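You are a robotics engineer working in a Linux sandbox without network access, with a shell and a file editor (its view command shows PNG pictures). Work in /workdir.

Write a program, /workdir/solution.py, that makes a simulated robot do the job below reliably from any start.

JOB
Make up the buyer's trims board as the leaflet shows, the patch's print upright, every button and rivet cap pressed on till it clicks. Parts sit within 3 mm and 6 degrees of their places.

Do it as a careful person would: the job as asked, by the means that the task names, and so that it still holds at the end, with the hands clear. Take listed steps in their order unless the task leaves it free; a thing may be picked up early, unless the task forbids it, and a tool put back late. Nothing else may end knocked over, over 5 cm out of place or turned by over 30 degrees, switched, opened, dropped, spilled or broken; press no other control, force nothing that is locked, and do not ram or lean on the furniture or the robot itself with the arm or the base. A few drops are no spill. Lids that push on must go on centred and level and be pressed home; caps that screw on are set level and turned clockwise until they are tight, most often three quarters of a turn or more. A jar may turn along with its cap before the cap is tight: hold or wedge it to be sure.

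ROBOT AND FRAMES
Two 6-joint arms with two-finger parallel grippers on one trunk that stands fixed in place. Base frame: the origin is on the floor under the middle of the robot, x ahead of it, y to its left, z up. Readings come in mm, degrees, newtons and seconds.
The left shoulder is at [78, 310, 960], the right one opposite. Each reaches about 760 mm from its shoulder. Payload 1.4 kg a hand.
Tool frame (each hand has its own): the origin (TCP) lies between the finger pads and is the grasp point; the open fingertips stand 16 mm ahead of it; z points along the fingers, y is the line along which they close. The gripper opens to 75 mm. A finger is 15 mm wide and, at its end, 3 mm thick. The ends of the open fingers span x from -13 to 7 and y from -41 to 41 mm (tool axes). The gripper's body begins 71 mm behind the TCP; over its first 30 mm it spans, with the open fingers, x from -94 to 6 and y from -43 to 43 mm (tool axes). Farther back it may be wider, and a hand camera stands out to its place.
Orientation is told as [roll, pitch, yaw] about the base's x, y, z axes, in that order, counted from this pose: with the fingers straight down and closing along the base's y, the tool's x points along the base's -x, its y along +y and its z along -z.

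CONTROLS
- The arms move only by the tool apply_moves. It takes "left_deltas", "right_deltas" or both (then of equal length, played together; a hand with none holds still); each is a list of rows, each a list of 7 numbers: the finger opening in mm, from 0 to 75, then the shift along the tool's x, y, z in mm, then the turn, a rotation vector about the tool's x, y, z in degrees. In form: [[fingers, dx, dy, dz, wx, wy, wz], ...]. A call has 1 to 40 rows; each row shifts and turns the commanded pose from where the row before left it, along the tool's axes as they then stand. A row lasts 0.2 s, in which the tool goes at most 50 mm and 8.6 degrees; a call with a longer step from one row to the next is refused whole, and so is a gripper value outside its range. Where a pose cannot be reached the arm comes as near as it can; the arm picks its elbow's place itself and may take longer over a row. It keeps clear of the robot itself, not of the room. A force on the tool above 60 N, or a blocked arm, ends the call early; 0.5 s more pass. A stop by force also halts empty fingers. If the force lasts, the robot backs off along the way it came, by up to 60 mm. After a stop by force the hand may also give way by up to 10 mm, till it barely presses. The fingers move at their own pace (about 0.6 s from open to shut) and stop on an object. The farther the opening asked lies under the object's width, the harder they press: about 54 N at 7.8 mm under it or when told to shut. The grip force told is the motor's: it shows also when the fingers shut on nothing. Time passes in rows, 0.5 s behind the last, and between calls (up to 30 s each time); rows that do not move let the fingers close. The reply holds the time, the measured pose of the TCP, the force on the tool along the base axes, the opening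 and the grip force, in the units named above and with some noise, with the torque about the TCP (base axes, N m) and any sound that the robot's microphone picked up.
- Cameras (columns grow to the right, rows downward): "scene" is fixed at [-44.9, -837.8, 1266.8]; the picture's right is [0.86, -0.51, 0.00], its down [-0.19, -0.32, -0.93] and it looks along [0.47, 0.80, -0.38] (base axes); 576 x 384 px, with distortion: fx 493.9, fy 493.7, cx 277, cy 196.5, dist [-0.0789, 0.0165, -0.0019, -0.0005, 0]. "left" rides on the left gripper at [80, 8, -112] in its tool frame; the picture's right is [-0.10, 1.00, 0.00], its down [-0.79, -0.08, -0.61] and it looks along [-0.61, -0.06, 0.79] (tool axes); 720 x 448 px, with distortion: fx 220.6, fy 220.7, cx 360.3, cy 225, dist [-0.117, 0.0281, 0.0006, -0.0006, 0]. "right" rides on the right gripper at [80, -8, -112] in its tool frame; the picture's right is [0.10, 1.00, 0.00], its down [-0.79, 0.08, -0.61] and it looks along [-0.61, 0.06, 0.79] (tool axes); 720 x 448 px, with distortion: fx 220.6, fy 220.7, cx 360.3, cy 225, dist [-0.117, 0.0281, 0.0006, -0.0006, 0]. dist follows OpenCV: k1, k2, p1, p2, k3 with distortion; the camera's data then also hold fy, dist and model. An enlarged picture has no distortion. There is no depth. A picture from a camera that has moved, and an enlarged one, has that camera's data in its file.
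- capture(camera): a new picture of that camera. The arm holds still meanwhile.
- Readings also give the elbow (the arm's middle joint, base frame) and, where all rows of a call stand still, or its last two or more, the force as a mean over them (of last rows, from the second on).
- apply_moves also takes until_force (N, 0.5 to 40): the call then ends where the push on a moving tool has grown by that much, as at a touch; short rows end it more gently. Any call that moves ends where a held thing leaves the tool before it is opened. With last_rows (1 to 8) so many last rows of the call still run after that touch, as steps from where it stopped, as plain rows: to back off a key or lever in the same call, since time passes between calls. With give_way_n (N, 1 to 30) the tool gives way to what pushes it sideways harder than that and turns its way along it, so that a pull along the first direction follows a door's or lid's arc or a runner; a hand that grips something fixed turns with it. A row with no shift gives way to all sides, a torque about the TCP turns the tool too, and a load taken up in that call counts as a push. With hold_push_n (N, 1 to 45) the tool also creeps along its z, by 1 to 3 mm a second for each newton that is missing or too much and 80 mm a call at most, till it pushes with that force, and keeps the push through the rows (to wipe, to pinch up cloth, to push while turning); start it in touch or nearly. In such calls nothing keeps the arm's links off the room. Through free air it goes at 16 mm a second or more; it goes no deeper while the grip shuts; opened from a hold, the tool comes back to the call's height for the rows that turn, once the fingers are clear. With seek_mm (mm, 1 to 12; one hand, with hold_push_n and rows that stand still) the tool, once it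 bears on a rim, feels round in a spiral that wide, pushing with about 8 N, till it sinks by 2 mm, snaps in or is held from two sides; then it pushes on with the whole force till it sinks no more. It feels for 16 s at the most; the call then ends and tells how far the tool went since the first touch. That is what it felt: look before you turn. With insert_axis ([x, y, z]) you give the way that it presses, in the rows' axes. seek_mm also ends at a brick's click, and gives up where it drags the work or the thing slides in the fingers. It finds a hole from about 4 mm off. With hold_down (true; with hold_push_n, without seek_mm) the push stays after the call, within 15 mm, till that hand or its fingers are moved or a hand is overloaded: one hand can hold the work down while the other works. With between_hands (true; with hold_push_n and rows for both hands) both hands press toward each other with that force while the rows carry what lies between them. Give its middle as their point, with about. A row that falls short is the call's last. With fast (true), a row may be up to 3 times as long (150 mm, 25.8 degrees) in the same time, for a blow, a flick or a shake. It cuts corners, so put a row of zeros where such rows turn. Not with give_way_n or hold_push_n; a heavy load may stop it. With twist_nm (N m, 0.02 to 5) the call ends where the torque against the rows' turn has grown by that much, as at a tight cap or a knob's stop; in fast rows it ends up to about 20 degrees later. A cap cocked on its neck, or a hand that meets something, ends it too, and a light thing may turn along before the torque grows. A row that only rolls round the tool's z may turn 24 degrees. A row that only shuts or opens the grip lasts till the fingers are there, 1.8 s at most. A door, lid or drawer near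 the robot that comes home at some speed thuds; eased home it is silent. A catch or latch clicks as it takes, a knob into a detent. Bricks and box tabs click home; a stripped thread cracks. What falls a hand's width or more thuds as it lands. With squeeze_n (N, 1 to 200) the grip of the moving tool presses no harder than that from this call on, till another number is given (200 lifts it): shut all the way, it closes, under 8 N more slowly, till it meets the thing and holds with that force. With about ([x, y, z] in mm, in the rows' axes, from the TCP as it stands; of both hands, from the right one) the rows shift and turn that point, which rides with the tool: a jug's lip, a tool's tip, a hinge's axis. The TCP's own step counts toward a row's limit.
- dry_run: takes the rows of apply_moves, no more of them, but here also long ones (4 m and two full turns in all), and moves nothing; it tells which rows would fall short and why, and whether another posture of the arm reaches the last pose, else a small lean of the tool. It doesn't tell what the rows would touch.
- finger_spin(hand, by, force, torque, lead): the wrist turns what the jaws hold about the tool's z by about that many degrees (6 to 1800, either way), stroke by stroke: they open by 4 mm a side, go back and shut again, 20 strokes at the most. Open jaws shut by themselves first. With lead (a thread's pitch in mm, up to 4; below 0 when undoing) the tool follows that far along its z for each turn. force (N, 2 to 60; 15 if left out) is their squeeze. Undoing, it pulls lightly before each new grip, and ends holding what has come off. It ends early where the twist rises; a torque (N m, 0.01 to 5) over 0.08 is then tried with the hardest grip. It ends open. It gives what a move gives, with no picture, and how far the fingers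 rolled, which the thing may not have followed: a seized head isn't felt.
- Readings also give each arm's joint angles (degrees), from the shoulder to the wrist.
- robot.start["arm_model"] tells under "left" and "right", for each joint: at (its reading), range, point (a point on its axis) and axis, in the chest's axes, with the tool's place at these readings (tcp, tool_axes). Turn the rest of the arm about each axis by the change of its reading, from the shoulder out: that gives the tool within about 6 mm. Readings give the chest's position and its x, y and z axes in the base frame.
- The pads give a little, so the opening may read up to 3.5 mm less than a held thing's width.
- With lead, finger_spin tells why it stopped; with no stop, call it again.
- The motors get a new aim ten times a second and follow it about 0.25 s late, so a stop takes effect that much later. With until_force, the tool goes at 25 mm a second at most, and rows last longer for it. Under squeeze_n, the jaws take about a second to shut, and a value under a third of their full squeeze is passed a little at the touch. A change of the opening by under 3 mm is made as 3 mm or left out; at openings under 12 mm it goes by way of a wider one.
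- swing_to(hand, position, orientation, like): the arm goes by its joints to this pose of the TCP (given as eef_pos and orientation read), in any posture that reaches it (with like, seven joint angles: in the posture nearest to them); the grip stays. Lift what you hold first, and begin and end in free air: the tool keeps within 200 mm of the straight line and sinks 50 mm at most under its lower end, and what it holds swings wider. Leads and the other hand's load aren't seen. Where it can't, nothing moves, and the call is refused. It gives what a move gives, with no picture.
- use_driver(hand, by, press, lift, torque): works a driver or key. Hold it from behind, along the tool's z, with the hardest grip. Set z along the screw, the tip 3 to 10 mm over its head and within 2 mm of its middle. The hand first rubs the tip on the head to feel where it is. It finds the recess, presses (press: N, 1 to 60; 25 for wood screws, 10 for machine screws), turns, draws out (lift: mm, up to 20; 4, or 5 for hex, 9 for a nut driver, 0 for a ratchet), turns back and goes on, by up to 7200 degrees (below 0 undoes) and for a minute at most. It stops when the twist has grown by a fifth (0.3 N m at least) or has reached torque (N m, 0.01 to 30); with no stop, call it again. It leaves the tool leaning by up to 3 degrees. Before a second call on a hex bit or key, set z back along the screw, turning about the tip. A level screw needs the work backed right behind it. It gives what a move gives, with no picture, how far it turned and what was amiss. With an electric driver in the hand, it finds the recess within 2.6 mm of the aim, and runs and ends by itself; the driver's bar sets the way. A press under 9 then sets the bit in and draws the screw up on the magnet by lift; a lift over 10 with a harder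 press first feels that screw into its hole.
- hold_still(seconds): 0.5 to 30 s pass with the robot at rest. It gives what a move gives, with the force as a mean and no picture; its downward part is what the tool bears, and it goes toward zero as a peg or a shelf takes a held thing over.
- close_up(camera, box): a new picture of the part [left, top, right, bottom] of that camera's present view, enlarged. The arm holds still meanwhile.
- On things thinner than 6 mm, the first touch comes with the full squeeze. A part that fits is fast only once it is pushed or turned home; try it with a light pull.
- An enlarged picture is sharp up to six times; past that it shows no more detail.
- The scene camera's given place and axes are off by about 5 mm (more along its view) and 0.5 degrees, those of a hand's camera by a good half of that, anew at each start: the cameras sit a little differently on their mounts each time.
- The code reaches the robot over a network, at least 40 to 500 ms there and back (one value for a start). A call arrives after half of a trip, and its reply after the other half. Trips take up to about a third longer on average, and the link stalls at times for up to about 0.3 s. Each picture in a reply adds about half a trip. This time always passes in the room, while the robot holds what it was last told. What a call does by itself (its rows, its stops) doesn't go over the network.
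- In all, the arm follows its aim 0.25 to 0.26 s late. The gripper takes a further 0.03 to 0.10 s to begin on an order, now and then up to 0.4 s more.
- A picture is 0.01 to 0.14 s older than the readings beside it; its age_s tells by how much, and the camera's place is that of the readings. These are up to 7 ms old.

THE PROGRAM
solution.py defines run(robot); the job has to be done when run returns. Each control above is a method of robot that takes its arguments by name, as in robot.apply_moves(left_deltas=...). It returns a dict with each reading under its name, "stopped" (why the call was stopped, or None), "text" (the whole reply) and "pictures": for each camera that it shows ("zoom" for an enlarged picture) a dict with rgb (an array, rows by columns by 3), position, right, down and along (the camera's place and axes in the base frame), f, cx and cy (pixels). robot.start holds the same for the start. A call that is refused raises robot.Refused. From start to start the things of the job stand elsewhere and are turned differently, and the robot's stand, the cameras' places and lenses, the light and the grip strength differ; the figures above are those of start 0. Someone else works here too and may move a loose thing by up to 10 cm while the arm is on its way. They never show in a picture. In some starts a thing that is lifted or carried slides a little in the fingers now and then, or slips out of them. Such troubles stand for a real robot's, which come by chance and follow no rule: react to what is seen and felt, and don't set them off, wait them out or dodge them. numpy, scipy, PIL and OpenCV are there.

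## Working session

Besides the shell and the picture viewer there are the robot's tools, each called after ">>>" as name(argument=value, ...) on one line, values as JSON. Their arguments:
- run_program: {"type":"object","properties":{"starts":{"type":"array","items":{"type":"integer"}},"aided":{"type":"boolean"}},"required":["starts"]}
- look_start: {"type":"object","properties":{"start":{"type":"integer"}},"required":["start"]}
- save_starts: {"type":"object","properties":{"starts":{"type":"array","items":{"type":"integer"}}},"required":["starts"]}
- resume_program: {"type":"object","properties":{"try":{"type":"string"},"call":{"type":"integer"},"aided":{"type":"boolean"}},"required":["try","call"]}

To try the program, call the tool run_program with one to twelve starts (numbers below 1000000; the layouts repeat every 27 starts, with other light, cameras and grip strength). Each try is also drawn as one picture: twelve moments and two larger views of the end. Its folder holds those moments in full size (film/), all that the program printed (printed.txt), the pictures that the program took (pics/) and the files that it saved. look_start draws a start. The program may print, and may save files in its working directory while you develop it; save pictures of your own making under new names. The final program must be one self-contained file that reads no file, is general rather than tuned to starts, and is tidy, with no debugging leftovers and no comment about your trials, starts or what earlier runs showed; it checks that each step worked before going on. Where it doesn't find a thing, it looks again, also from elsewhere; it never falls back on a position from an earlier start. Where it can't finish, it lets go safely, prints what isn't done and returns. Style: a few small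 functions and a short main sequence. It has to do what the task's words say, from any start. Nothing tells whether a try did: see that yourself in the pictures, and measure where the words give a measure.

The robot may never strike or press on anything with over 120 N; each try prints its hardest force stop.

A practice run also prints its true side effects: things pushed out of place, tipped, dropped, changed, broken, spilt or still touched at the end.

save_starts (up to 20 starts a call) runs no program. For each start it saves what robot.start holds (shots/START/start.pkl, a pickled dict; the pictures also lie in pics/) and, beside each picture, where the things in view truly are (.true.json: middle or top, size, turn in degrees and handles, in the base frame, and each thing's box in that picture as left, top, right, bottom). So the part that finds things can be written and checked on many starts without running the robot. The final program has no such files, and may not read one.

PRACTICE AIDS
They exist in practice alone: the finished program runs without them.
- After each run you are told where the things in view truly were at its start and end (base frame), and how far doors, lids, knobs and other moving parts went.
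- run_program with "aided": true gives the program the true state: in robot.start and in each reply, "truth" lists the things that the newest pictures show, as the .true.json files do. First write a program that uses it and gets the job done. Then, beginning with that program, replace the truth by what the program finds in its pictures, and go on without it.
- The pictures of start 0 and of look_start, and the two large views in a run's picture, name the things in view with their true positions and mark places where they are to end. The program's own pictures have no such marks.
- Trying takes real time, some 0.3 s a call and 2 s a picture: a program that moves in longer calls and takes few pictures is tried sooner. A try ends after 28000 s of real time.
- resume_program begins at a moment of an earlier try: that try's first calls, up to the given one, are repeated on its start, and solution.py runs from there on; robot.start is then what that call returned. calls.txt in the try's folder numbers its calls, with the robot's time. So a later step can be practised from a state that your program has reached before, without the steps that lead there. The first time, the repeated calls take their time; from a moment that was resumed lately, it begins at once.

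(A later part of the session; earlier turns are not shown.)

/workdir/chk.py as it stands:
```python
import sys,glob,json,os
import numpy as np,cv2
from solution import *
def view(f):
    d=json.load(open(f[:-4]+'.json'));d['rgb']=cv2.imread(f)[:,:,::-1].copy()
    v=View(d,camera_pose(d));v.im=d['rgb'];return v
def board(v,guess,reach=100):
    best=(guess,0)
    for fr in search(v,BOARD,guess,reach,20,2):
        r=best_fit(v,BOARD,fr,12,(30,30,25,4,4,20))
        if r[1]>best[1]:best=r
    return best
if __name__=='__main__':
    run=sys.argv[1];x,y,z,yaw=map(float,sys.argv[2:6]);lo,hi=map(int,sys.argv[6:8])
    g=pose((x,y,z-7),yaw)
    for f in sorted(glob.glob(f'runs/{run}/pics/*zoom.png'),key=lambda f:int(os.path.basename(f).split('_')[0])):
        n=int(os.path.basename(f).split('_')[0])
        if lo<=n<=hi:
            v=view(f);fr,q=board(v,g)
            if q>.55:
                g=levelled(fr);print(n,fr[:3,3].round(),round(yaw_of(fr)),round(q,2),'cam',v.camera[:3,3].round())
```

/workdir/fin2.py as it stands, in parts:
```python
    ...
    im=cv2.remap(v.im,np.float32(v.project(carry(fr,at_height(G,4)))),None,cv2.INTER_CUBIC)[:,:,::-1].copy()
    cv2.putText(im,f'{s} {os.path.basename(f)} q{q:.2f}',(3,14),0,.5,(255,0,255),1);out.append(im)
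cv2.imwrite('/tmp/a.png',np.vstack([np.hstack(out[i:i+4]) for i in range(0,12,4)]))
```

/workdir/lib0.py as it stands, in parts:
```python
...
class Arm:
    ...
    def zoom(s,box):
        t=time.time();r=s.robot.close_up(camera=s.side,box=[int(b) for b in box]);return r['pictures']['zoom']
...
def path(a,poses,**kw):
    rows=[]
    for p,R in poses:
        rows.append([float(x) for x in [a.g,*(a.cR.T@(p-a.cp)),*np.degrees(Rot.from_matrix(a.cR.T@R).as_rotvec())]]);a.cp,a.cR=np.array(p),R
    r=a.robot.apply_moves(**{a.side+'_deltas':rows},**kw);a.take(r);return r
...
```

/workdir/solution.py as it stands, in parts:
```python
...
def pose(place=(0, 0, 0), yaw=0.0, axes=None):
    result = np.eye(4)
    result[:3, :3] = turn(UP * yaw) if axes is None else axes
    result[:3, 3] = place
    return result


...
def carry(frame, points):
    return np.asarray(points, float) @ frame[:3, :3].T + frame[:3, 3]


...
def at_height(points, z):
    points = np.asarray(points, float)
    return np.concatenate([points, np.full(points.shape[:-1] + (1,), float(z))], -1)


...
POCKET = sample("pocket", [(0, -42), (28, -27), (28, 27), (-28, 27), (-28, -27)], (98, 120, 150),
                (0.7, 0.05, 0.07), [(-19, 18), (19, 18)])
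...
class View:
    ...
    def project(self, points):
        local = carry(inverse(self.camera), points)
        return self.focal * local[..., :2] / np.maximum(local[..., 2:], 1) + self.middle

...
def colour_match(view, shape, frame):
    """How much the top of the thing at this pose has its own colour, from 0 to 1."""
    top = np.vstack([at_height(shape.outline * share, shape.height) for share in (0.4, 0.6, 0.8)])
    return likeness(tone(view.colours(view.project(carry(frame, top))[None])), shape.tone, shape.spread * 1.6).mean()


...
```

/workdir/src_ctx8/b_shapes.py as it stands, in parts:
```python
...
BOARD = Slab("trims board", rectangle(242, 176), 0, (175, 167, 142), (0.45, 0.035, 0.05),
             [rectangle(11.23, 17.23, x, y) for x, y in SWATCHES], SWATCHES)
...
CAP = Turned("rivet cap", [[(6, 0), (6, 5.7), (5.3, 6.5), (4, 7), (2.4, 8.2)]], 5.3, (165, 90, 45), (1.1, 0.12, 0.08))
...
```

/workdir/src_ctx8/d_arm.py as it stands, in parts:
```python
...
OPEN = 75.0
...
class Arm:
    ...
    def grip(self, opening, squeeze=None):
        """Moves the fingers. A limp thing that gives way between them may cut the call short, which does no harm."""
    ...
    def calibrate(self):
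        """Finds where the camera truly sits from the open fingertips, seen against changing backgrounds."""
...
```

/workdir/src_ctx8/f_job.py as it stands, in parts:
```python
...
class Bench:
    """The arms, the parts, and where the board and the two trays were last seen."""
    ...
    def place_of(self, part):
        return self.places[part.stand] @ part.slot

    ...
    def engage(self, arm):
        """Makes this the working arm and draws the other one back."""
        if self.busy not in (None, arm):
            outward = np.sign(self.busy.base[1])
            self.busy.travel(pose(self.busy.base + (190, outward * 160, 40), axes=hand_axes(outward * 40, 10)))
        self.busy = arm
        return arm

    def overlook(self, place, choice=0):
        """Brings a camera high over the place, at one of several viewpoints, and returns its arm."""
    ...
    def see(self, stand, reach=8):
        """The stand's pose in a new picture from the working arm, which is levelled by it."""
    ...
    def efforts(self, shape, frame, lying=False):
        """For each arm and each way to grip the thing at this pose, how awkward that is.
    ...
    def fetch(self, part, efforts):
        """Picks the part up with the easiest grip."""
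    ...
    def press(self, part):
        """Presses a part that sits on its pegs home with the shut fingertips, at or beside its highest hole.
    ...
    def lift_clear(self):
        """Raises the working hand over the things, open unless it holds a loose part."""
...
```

View /tmp/a.png

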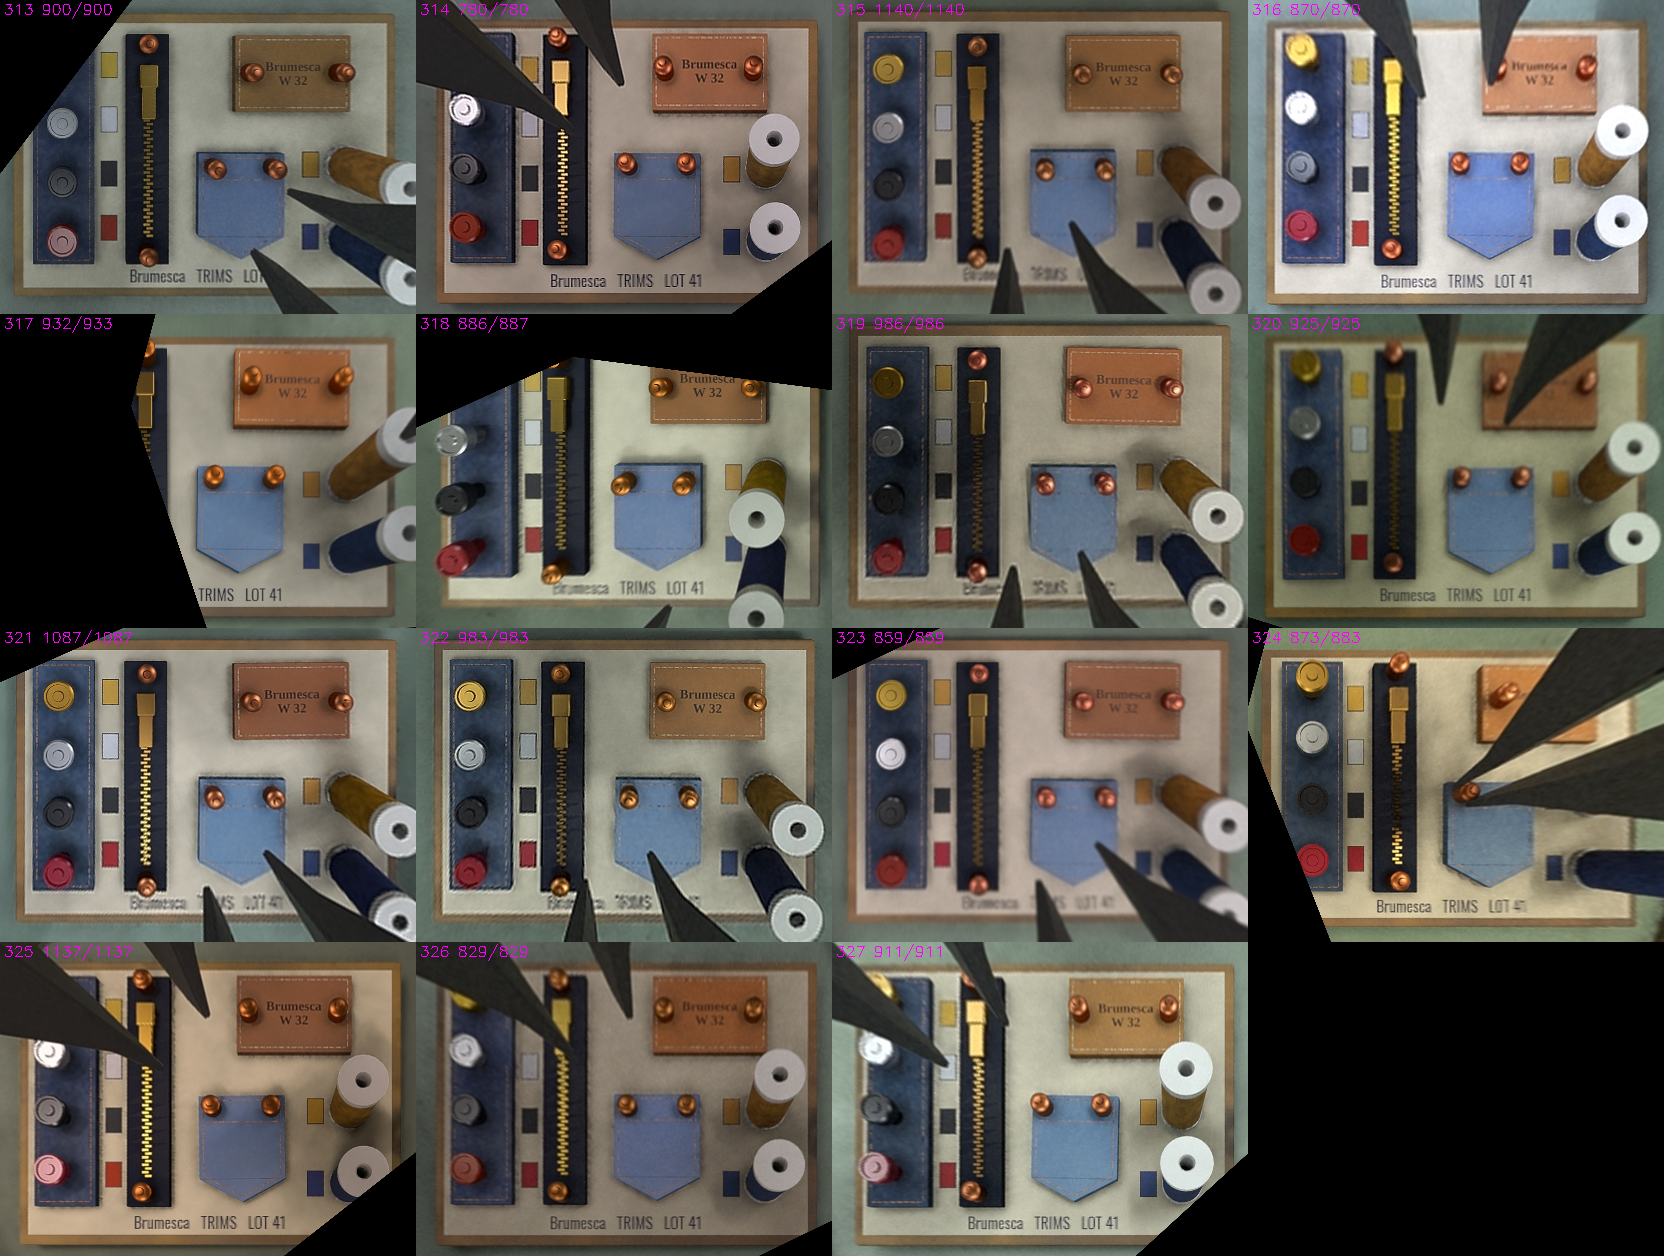

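View /workdir/runs/054_start318/film.png

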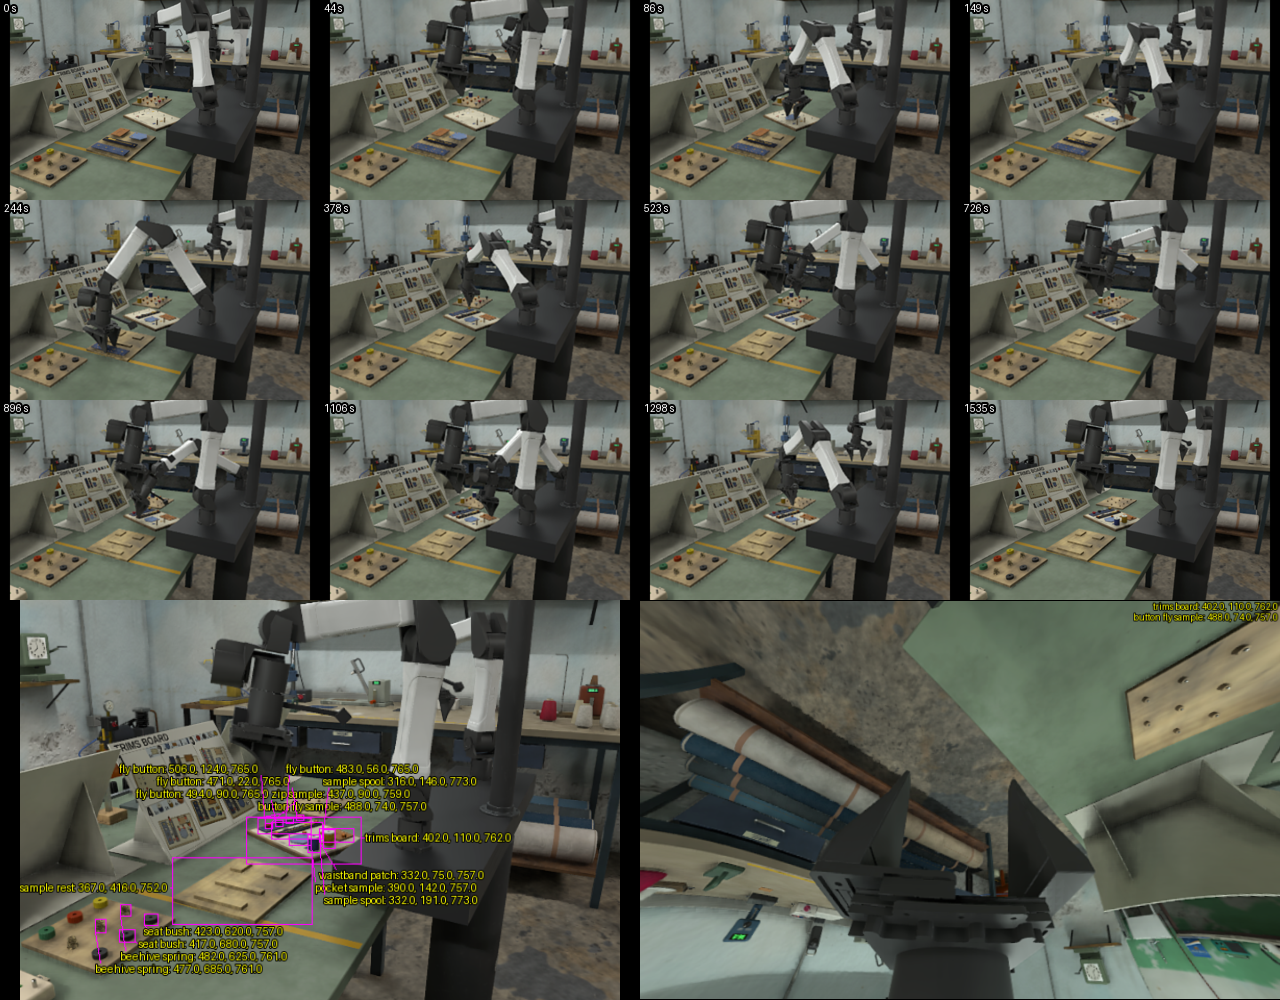

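```bash
cd /workdir && cp solution.py final_clean.py; python3 - <<'EOF'
from chk import *
out=[]
for s,b in ((317,(446,-14,761,13)),(318,(402,110,762,161))):
    fs=sorted(glob.glob(f'runs/054_start{s}/pics/*zoom.png'),key=lambda f:int(os.path.basename(f).split('_')[0]))
    for f in fs[::-1][:60]:
        v=view(f);fr,q=board(v,pose((b[0],b[1],b[2]-7),b[3]),60)
        px=v.project(carry(fr,[(-100,70,10),(-100,-55,10),(-40,80,10)]))
        if q>.6 and colour_match(v,POCKET,fr@pose((22,-24,0)))>.25 and (px>0).all() and (px<v.im.shape[1::-1]).all():break
    G=np.stack(np.meshgrid(np.arange(-135,135,.5),np.arange(102,-102,-.5)),-1)
    im=cv2.remap(v.im,np.float32(v.project(carry(fr,at_height(G,4)))),None,cv2.INTER_CUBIC)[:,:,::-1].copy()
    cv2.putText(im,f'{s} {os.path.basename(f)}',(3,14),0,.5,(255,0,255),1);out.append(im)
cv2.imwrite('/tmp/a.png',np.hstack(out))
EOF
cat mk.sh; ls *.py | tr '\n' ' '; ls -d runs/048* runs/051* runs/052*; tail -45 runs/048*/solution.py
```

```text
cat src/[a-f]_*.py $1 dbg.py > solution.py
b.py cal.py chk.py clean.py dbg.py dev.py ed.py fin.py fin2.py final_clean.py kin.py lib0.py main0.py main1.py main2.py mainD.py mainP.py mainQ.py mainS.py meas.py meas2.py meas3.py mont.py pk.py pk2.py plan0.py plan1.py pr.py r2.py reach.py rv.py sm.py solution.py st.py t1.py t10.py t11.py t12.py t13.py t14.py t15.py t16.py t17.py t2.py t3.py t4.py t5.py t6.py t7.py t8.py t9.py tab.py trk.py v.py vv.py w.py z.py runs/048_start240
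runs/051_start294
runs/052_start294
def best_fit(view, shape, frame, reach, *a, **k):
    T, q = _fit(view, shape, frame, reach, *a, **k)
    _n[0] += 1
    _dump("fit", views=[dict(png=cv2.imencode('.jpg', v.raw, [1, 97, cv2.IMWRITE_JPEG_SAMPLING_FACTOR, cv2.IMWRITE_JPEG_SAMPLING_FACTOR_444])[1], f=v.focal, c=v.middle, camera=v.camera, free=cv2.imencode('.png', np.uint8(v.free))[1]) for v in [view]],
          name=shape.name, T0=frame, T=T, q=q, reach=reach, a=a)
    return T, q
_vi = View.__init__
def _init(self, picture, camera):
    _vi(self, picture, camera); self.raw = picture["rgb"]
View.__init__ = _init
_KNOWN = ("time_s", "_eef_pos", "_orientation", "_contact_force", "_mean force", "_ft_torque", "_grip_width", "_grip_force", "_joint angles", "_elbow", "joints allow", "chest", "stops so far")
_T = _co.Counter()
class _Robot:
    def __init__(self, r): self.r, self.start, self.Refused = r, r.start, r.Refused
    def __getattr__(self, name):
        def call(**k):
            t = _tm.time(); _n[1] += 1
            if _n[1] > 1700: raise RuntimeError('too many calls')
            reply = getattr(self.r, name)(**k); _T[name] += _tm.time() - t; _T['n_' + name] += 1
            odd = [x for x in reply.get("text", "").split("\n") if x.strip() and not any(k in x.split(":")[0] for k in _KNOWN)]
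            if odd and (name == "apply_moves" or "heard" in reply["text"] or reply.get("stopped")): say("TEXT", name, " | ".join(odd)[:300])
            return reply
        return call
_run = run
def run(robot):
    t = _tm.time()
    try: _run(_Robot(robot))
    except Exception:
        import traceback; tb = traceback.format_exc(); say(tb); print("CRASH", tb[-250:])
    finally: say("TIME", round(_tm.time() - t), {k: round(v) for k, v in _T.items()})
_mount = Bench.mount
def _m(self, part):
    try: _mount(self, part)
    except Lost as e:
        say('GIVEN UP', e); print('GIVEN UP', e)
        if self.busy.load: self.put_aside(part)
        if not part.shape.round: raise
Bench.mount = _m
_ti = Trouble.__init__
def _t(self, *a):
    _ti(self, *a)
    if 'expected' not in str(a): say('  (trouble)', str(a[0])[:60])
Trouble.__init__ = _t
_lag = open("lag.txt", "w")
def _dump_lag(side, lag): print(_n[0], int(side == "left"), *lag.round(2), file=_lag, flush=True)
```

View /tmp/a.png

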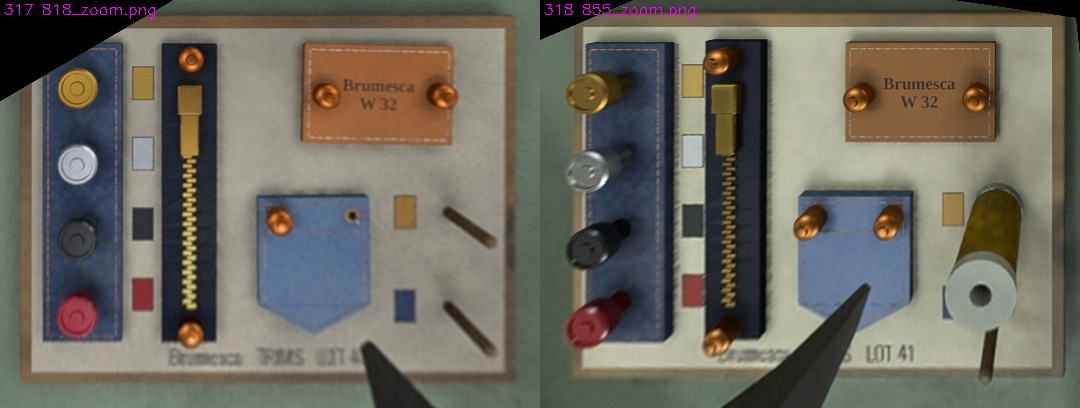

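```bash
cd /workdir && cat mainP.py | head -40; cat > mainR.py <<'EOF'


def run(robot):
    robot.start["pictures"] = {s: robot.capture(camera=s)["pictures"][s] for s in ("left", "right")}
    bench = Bench(robot)
    for arm in bench.arms:
        arm.grip(OPEN); arm.grip(OPEN)
        bench.engage(arm).calibrate()
    for part in bench.parts:
        part.stand, part.slot, part.done = BOARD, part.seat, True
    bench.places[BOARD] = pose((502, 87, 753), -172)
    bench.overlook(bench.places[BOARD][:3, 3])
    bench.see(BOARD, 35)
    part = bench.parts[11]
    print("seat", part.seat[:3, 3])
    for k in range(3):
        try:
            part.presses = k
            bench.press(part)
        except Trouble as t:
            print("trouble", t)
        print("press", k, "clicks", [a.clicks for a in bench.arms])
        bench.lift_clear()
    bench.engage(None)
EOF
sh mk.sh mainR.py; tail -2 runs/053_start308/calls.txt
```

```text
def run(robot):
    robot.start['pictures'] = robot.capture(camera='left')['pictures']
    robot.start['stopped'] = None
    arm = Arm(robot, 'left'); arm.opening = 38.5
    ims = []
    def shot():
        v = arm.look(carry(arm.tool, [TIP + (0, 65, 0), TIP - (0, 65, 0), TIP + (60, 0, 0), TIP - (60, 0, 0)]))
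        ims.append(cv2.resize(v.raw[::-1, ::-1, ::-1], (360, 225)))
    arm.follow(line(arm.aim, shifted(arm.aim, -UP * 40), 6)); shot()
    arm.grip(OPEN); shot()
    a = arm.aim
    arm.follow([a @ pose(yaw=y) for y in (4, -4, 4, -4, 0)]); shot()
    arm.follow([shifted(a, UP * z) for z in (30, 0, 30, 0)]); shot()
    cv2.imwrite('hand.png', np.hstack(ims))
903 1426.5 s swing_to
904 1427.3 s apply_moves
```

>>> resume_program(try="053_start308", call=904)

```text
start 308: the program ran to its end; ended at 1609 s after 108 calls; force stops 0; side effects: none; picture: runs/056_start308/film.png
truly, at the start (base frame, mm): trims board middle [451.0, 104.0, 760.0], turned -176.0 degrees; button fly sample middle [531.0, 466.0, 760.0], turned -65.0 degrees; zip sample middle [558.0, 407.0, 762.0], turned -65.0 degrees; waistband patch middle [640.0, 352.0, 760.0], turned -65.0 degrees; pocket sample middle [558.0, 314.0, 760.0], turned -65.0 degrees; sample spool middle [480.0, -99.0, 768.0], turned -99.0 degrees; sample spool middle [456.0, -247.0, 768.0], turned -99.0 degrees; fly button middle [355.0, -180.0, 763.0], turned -99.0 degrees; fly button middle [371.0, -81.0, 763.0], turned -99.0 degrees; fly button middle [347.0, -229.0, 763.0], turned -99.0 degrees; fly button middle [363.0, -130.0, 763.0], turned -99.0 degrees; rivet cap middle [426.0, -90.0, 762.0], turned -99.0 degrees; rivet cap middle [418.0, -139.0, 762.0], turned -99.0 degrees; rivet cap middle [409.0, -189.0, 762.0], turned -99.0 degrees; rivet cap middle [401.0, -238.0, 762.0], turned -99.0 degrees; rivet cap middle [464.0, -197.0, 762.0], turned -99.0 degrees
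truly, at the end (base frame, mm): trims board middle [502.0, 87.0, 760.0], turned -172.0 degrees; button fly sample middle [595.0, 95.0, 755.0], turned -172.0 degrees; zip sample middle [542.0, 87.0, 757.0], turned -172.0 degrees; waistband patch middle [454.0, 26.0, 755.0], turned -172.0 degrees; pocket sample middle [477.0, 113.0, 755.0], turned -172.0 degrees; sample spool middle [410.0, 80.0, 771.0], turned -70.0 degrees; sample spool middle [404.0, 128.0, 771.0], turned -49.0 degrees; fly button middle [603.0, 41.0, 763.0], turned -83.0 degrees; fly button middle [599.0, 76.0, 763.0], turned -76.0 degrees; fly button middle [594.0, 112.0, 763.0], turned -61.0 degrees; fly button middle [589.0, 148.0, 763.0], turned -66.0 degrees; rivet cap middle [552.0, 20.0, 762.0], turned -94.0 degrees; rivet cap middle [534.0, 153.0, 762.0], turned -74.0 degrees; rivet cap middle [483.0, 29.0, 762.0], turned -72.0 degrees; rivet cap middle [427.0, 22.0, 763.0], turned -58.0 degrees; rivet cap middle [498.0, 93.0, 762.0], turned -74.0 degrees
seat [83.5 55.   4. ]
press 0 clicks [0, 0]
press 1 clicks [0, 0]
press 2 clicks [0, 0]
```

```bash
cd /workdir && python3 - <<'EOF'
s=open('mainR.py').read()
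a=s.index('    for k in range(3):')
s=s[:a]+'''    try:
        bench.fetch(part, bench.efforts(CAP, bench.place_of(part)))
    except Trouble as t:
        print("trouble", t)
    print("after pull: snaps less pops", [a.clicks for a in bench.arms], "width", bench.busy.width, "force", bench.busy.force)
'''
open('mainR.py','w').write(s)
EOF
sh mk.sh mainR.py
```

```text
(no output)
```

>>> resume_program(try="053_start308", call=904)

```text
start 308: the program ran to its end; ended at 1481 s after 59 calls; force stops 0; side effects: trims rivet is still touched; picture: runs/057_start308/film.png
truly, at the start (base frame, mm): trims board middle [451.0, 104.0, 760.0], turned -176.0 degrees; button fly sample middle [531.0, 466.0, 760.0], turned -65.0 degrees; zip sample middle [558.0, 407.0, 762.0], turned -65.0 degrees; waistband patch middle [640.0, 352.0, 760.0], turned -65.0 degrees; pocket sample middle [558.0, 314.0, 760.0], turned -65.0 degrees; sample spool middle [480.0, -99.0, 768.0], turned -99.0 degrees; sample spool middle [456.0, -247.0, 768.0], turned -99.0 degrees; fly button middle [355.0, -180.0, 763.0], turned -99.0 degrees; fly button middle [371.0, -81.0, 763.0], turned -99.0 degrees; fly button middle [347.0, -229.0, 763.0], turned -99.0 degrees; fly button middle [363.0, -130.0, 763.0], turned -99.0 degrees; rivet cap middle [426.0, -90.0, 762.0], turned -99.0 degrees; rivet cap middle [418.0, -139.0, 762.0], turned -99.0 degrees; rivet cap middle [409.0, -189.0, 762.0], turned -99.0 degrees; rivet cap middle [401.0, -238.0, 762.0], turned -99.0 degrees; rivet cap middle [464.0, -197.0, 762.0], turned -99.0 degrees
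truly, at the end (base frame, mm): trims board middle [492.0, 92.0, 779.0], turned -177.0 degrees; button fly sample middle [584.0, 92.0, 760.0], turned -176.0 degrees; zip sample middle [531.0, 89.0, 770.0], turned -177.0 degrees; waistband patch middle [440.0, 35.0, 782.0], turned -177.0 degrees; pocket sample middle [469.0, 120.0, 777.0], turned -176.0 degrees; sample spool middle [402.0, 93.0, 804.0], turned -75.0 degrees; sample spool middle [400.0, 140.0, 803.0], turned -53.0 degrees; fly button middle [589.0, 38.0, 768.0], turned -88.0 degrees; fly button middle [587.0, 74.0, 768.0], turned -80.0 degrees; fly button middle [585.0, 110.0, 768.0], turned -66.0 degrees; fly button middle [583.0, 146.0, 768.0], turned -71.0 degrees; rivet cap middle [536.0, 22.0, 775.0], turned -98.0 degrees; rivet cap middle [528.0, 156.0, 775.0], turned -79.0 degrees; rivet cap middle [470.0, 36.0, 784.0], turned -77.0 degrees; rivet cap middle [413.0, 33.0, 794.0], turned -58.0 degrees; rivet cap middle [489.0, 98.0, 781.0], turned -78.0 degrees
seat [83.5 55.   4. ]
after pull: snaps less pops [0, 0] width 10.9 force [ 0.2  0.4 -9.6]
```

```bash
cd /workdir && grep TEXT runs/057_start308/log.txt | tail -5; cp final_clean.py solution.py; md5sum solution.py runs/055_start327/solution.py
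```

```text
5548c9d6549dc950ada03ab0e382c22b  solution.py
5548c9d6549dc950ada03ab0e382c22b  runs/055_start327/solution.py
```

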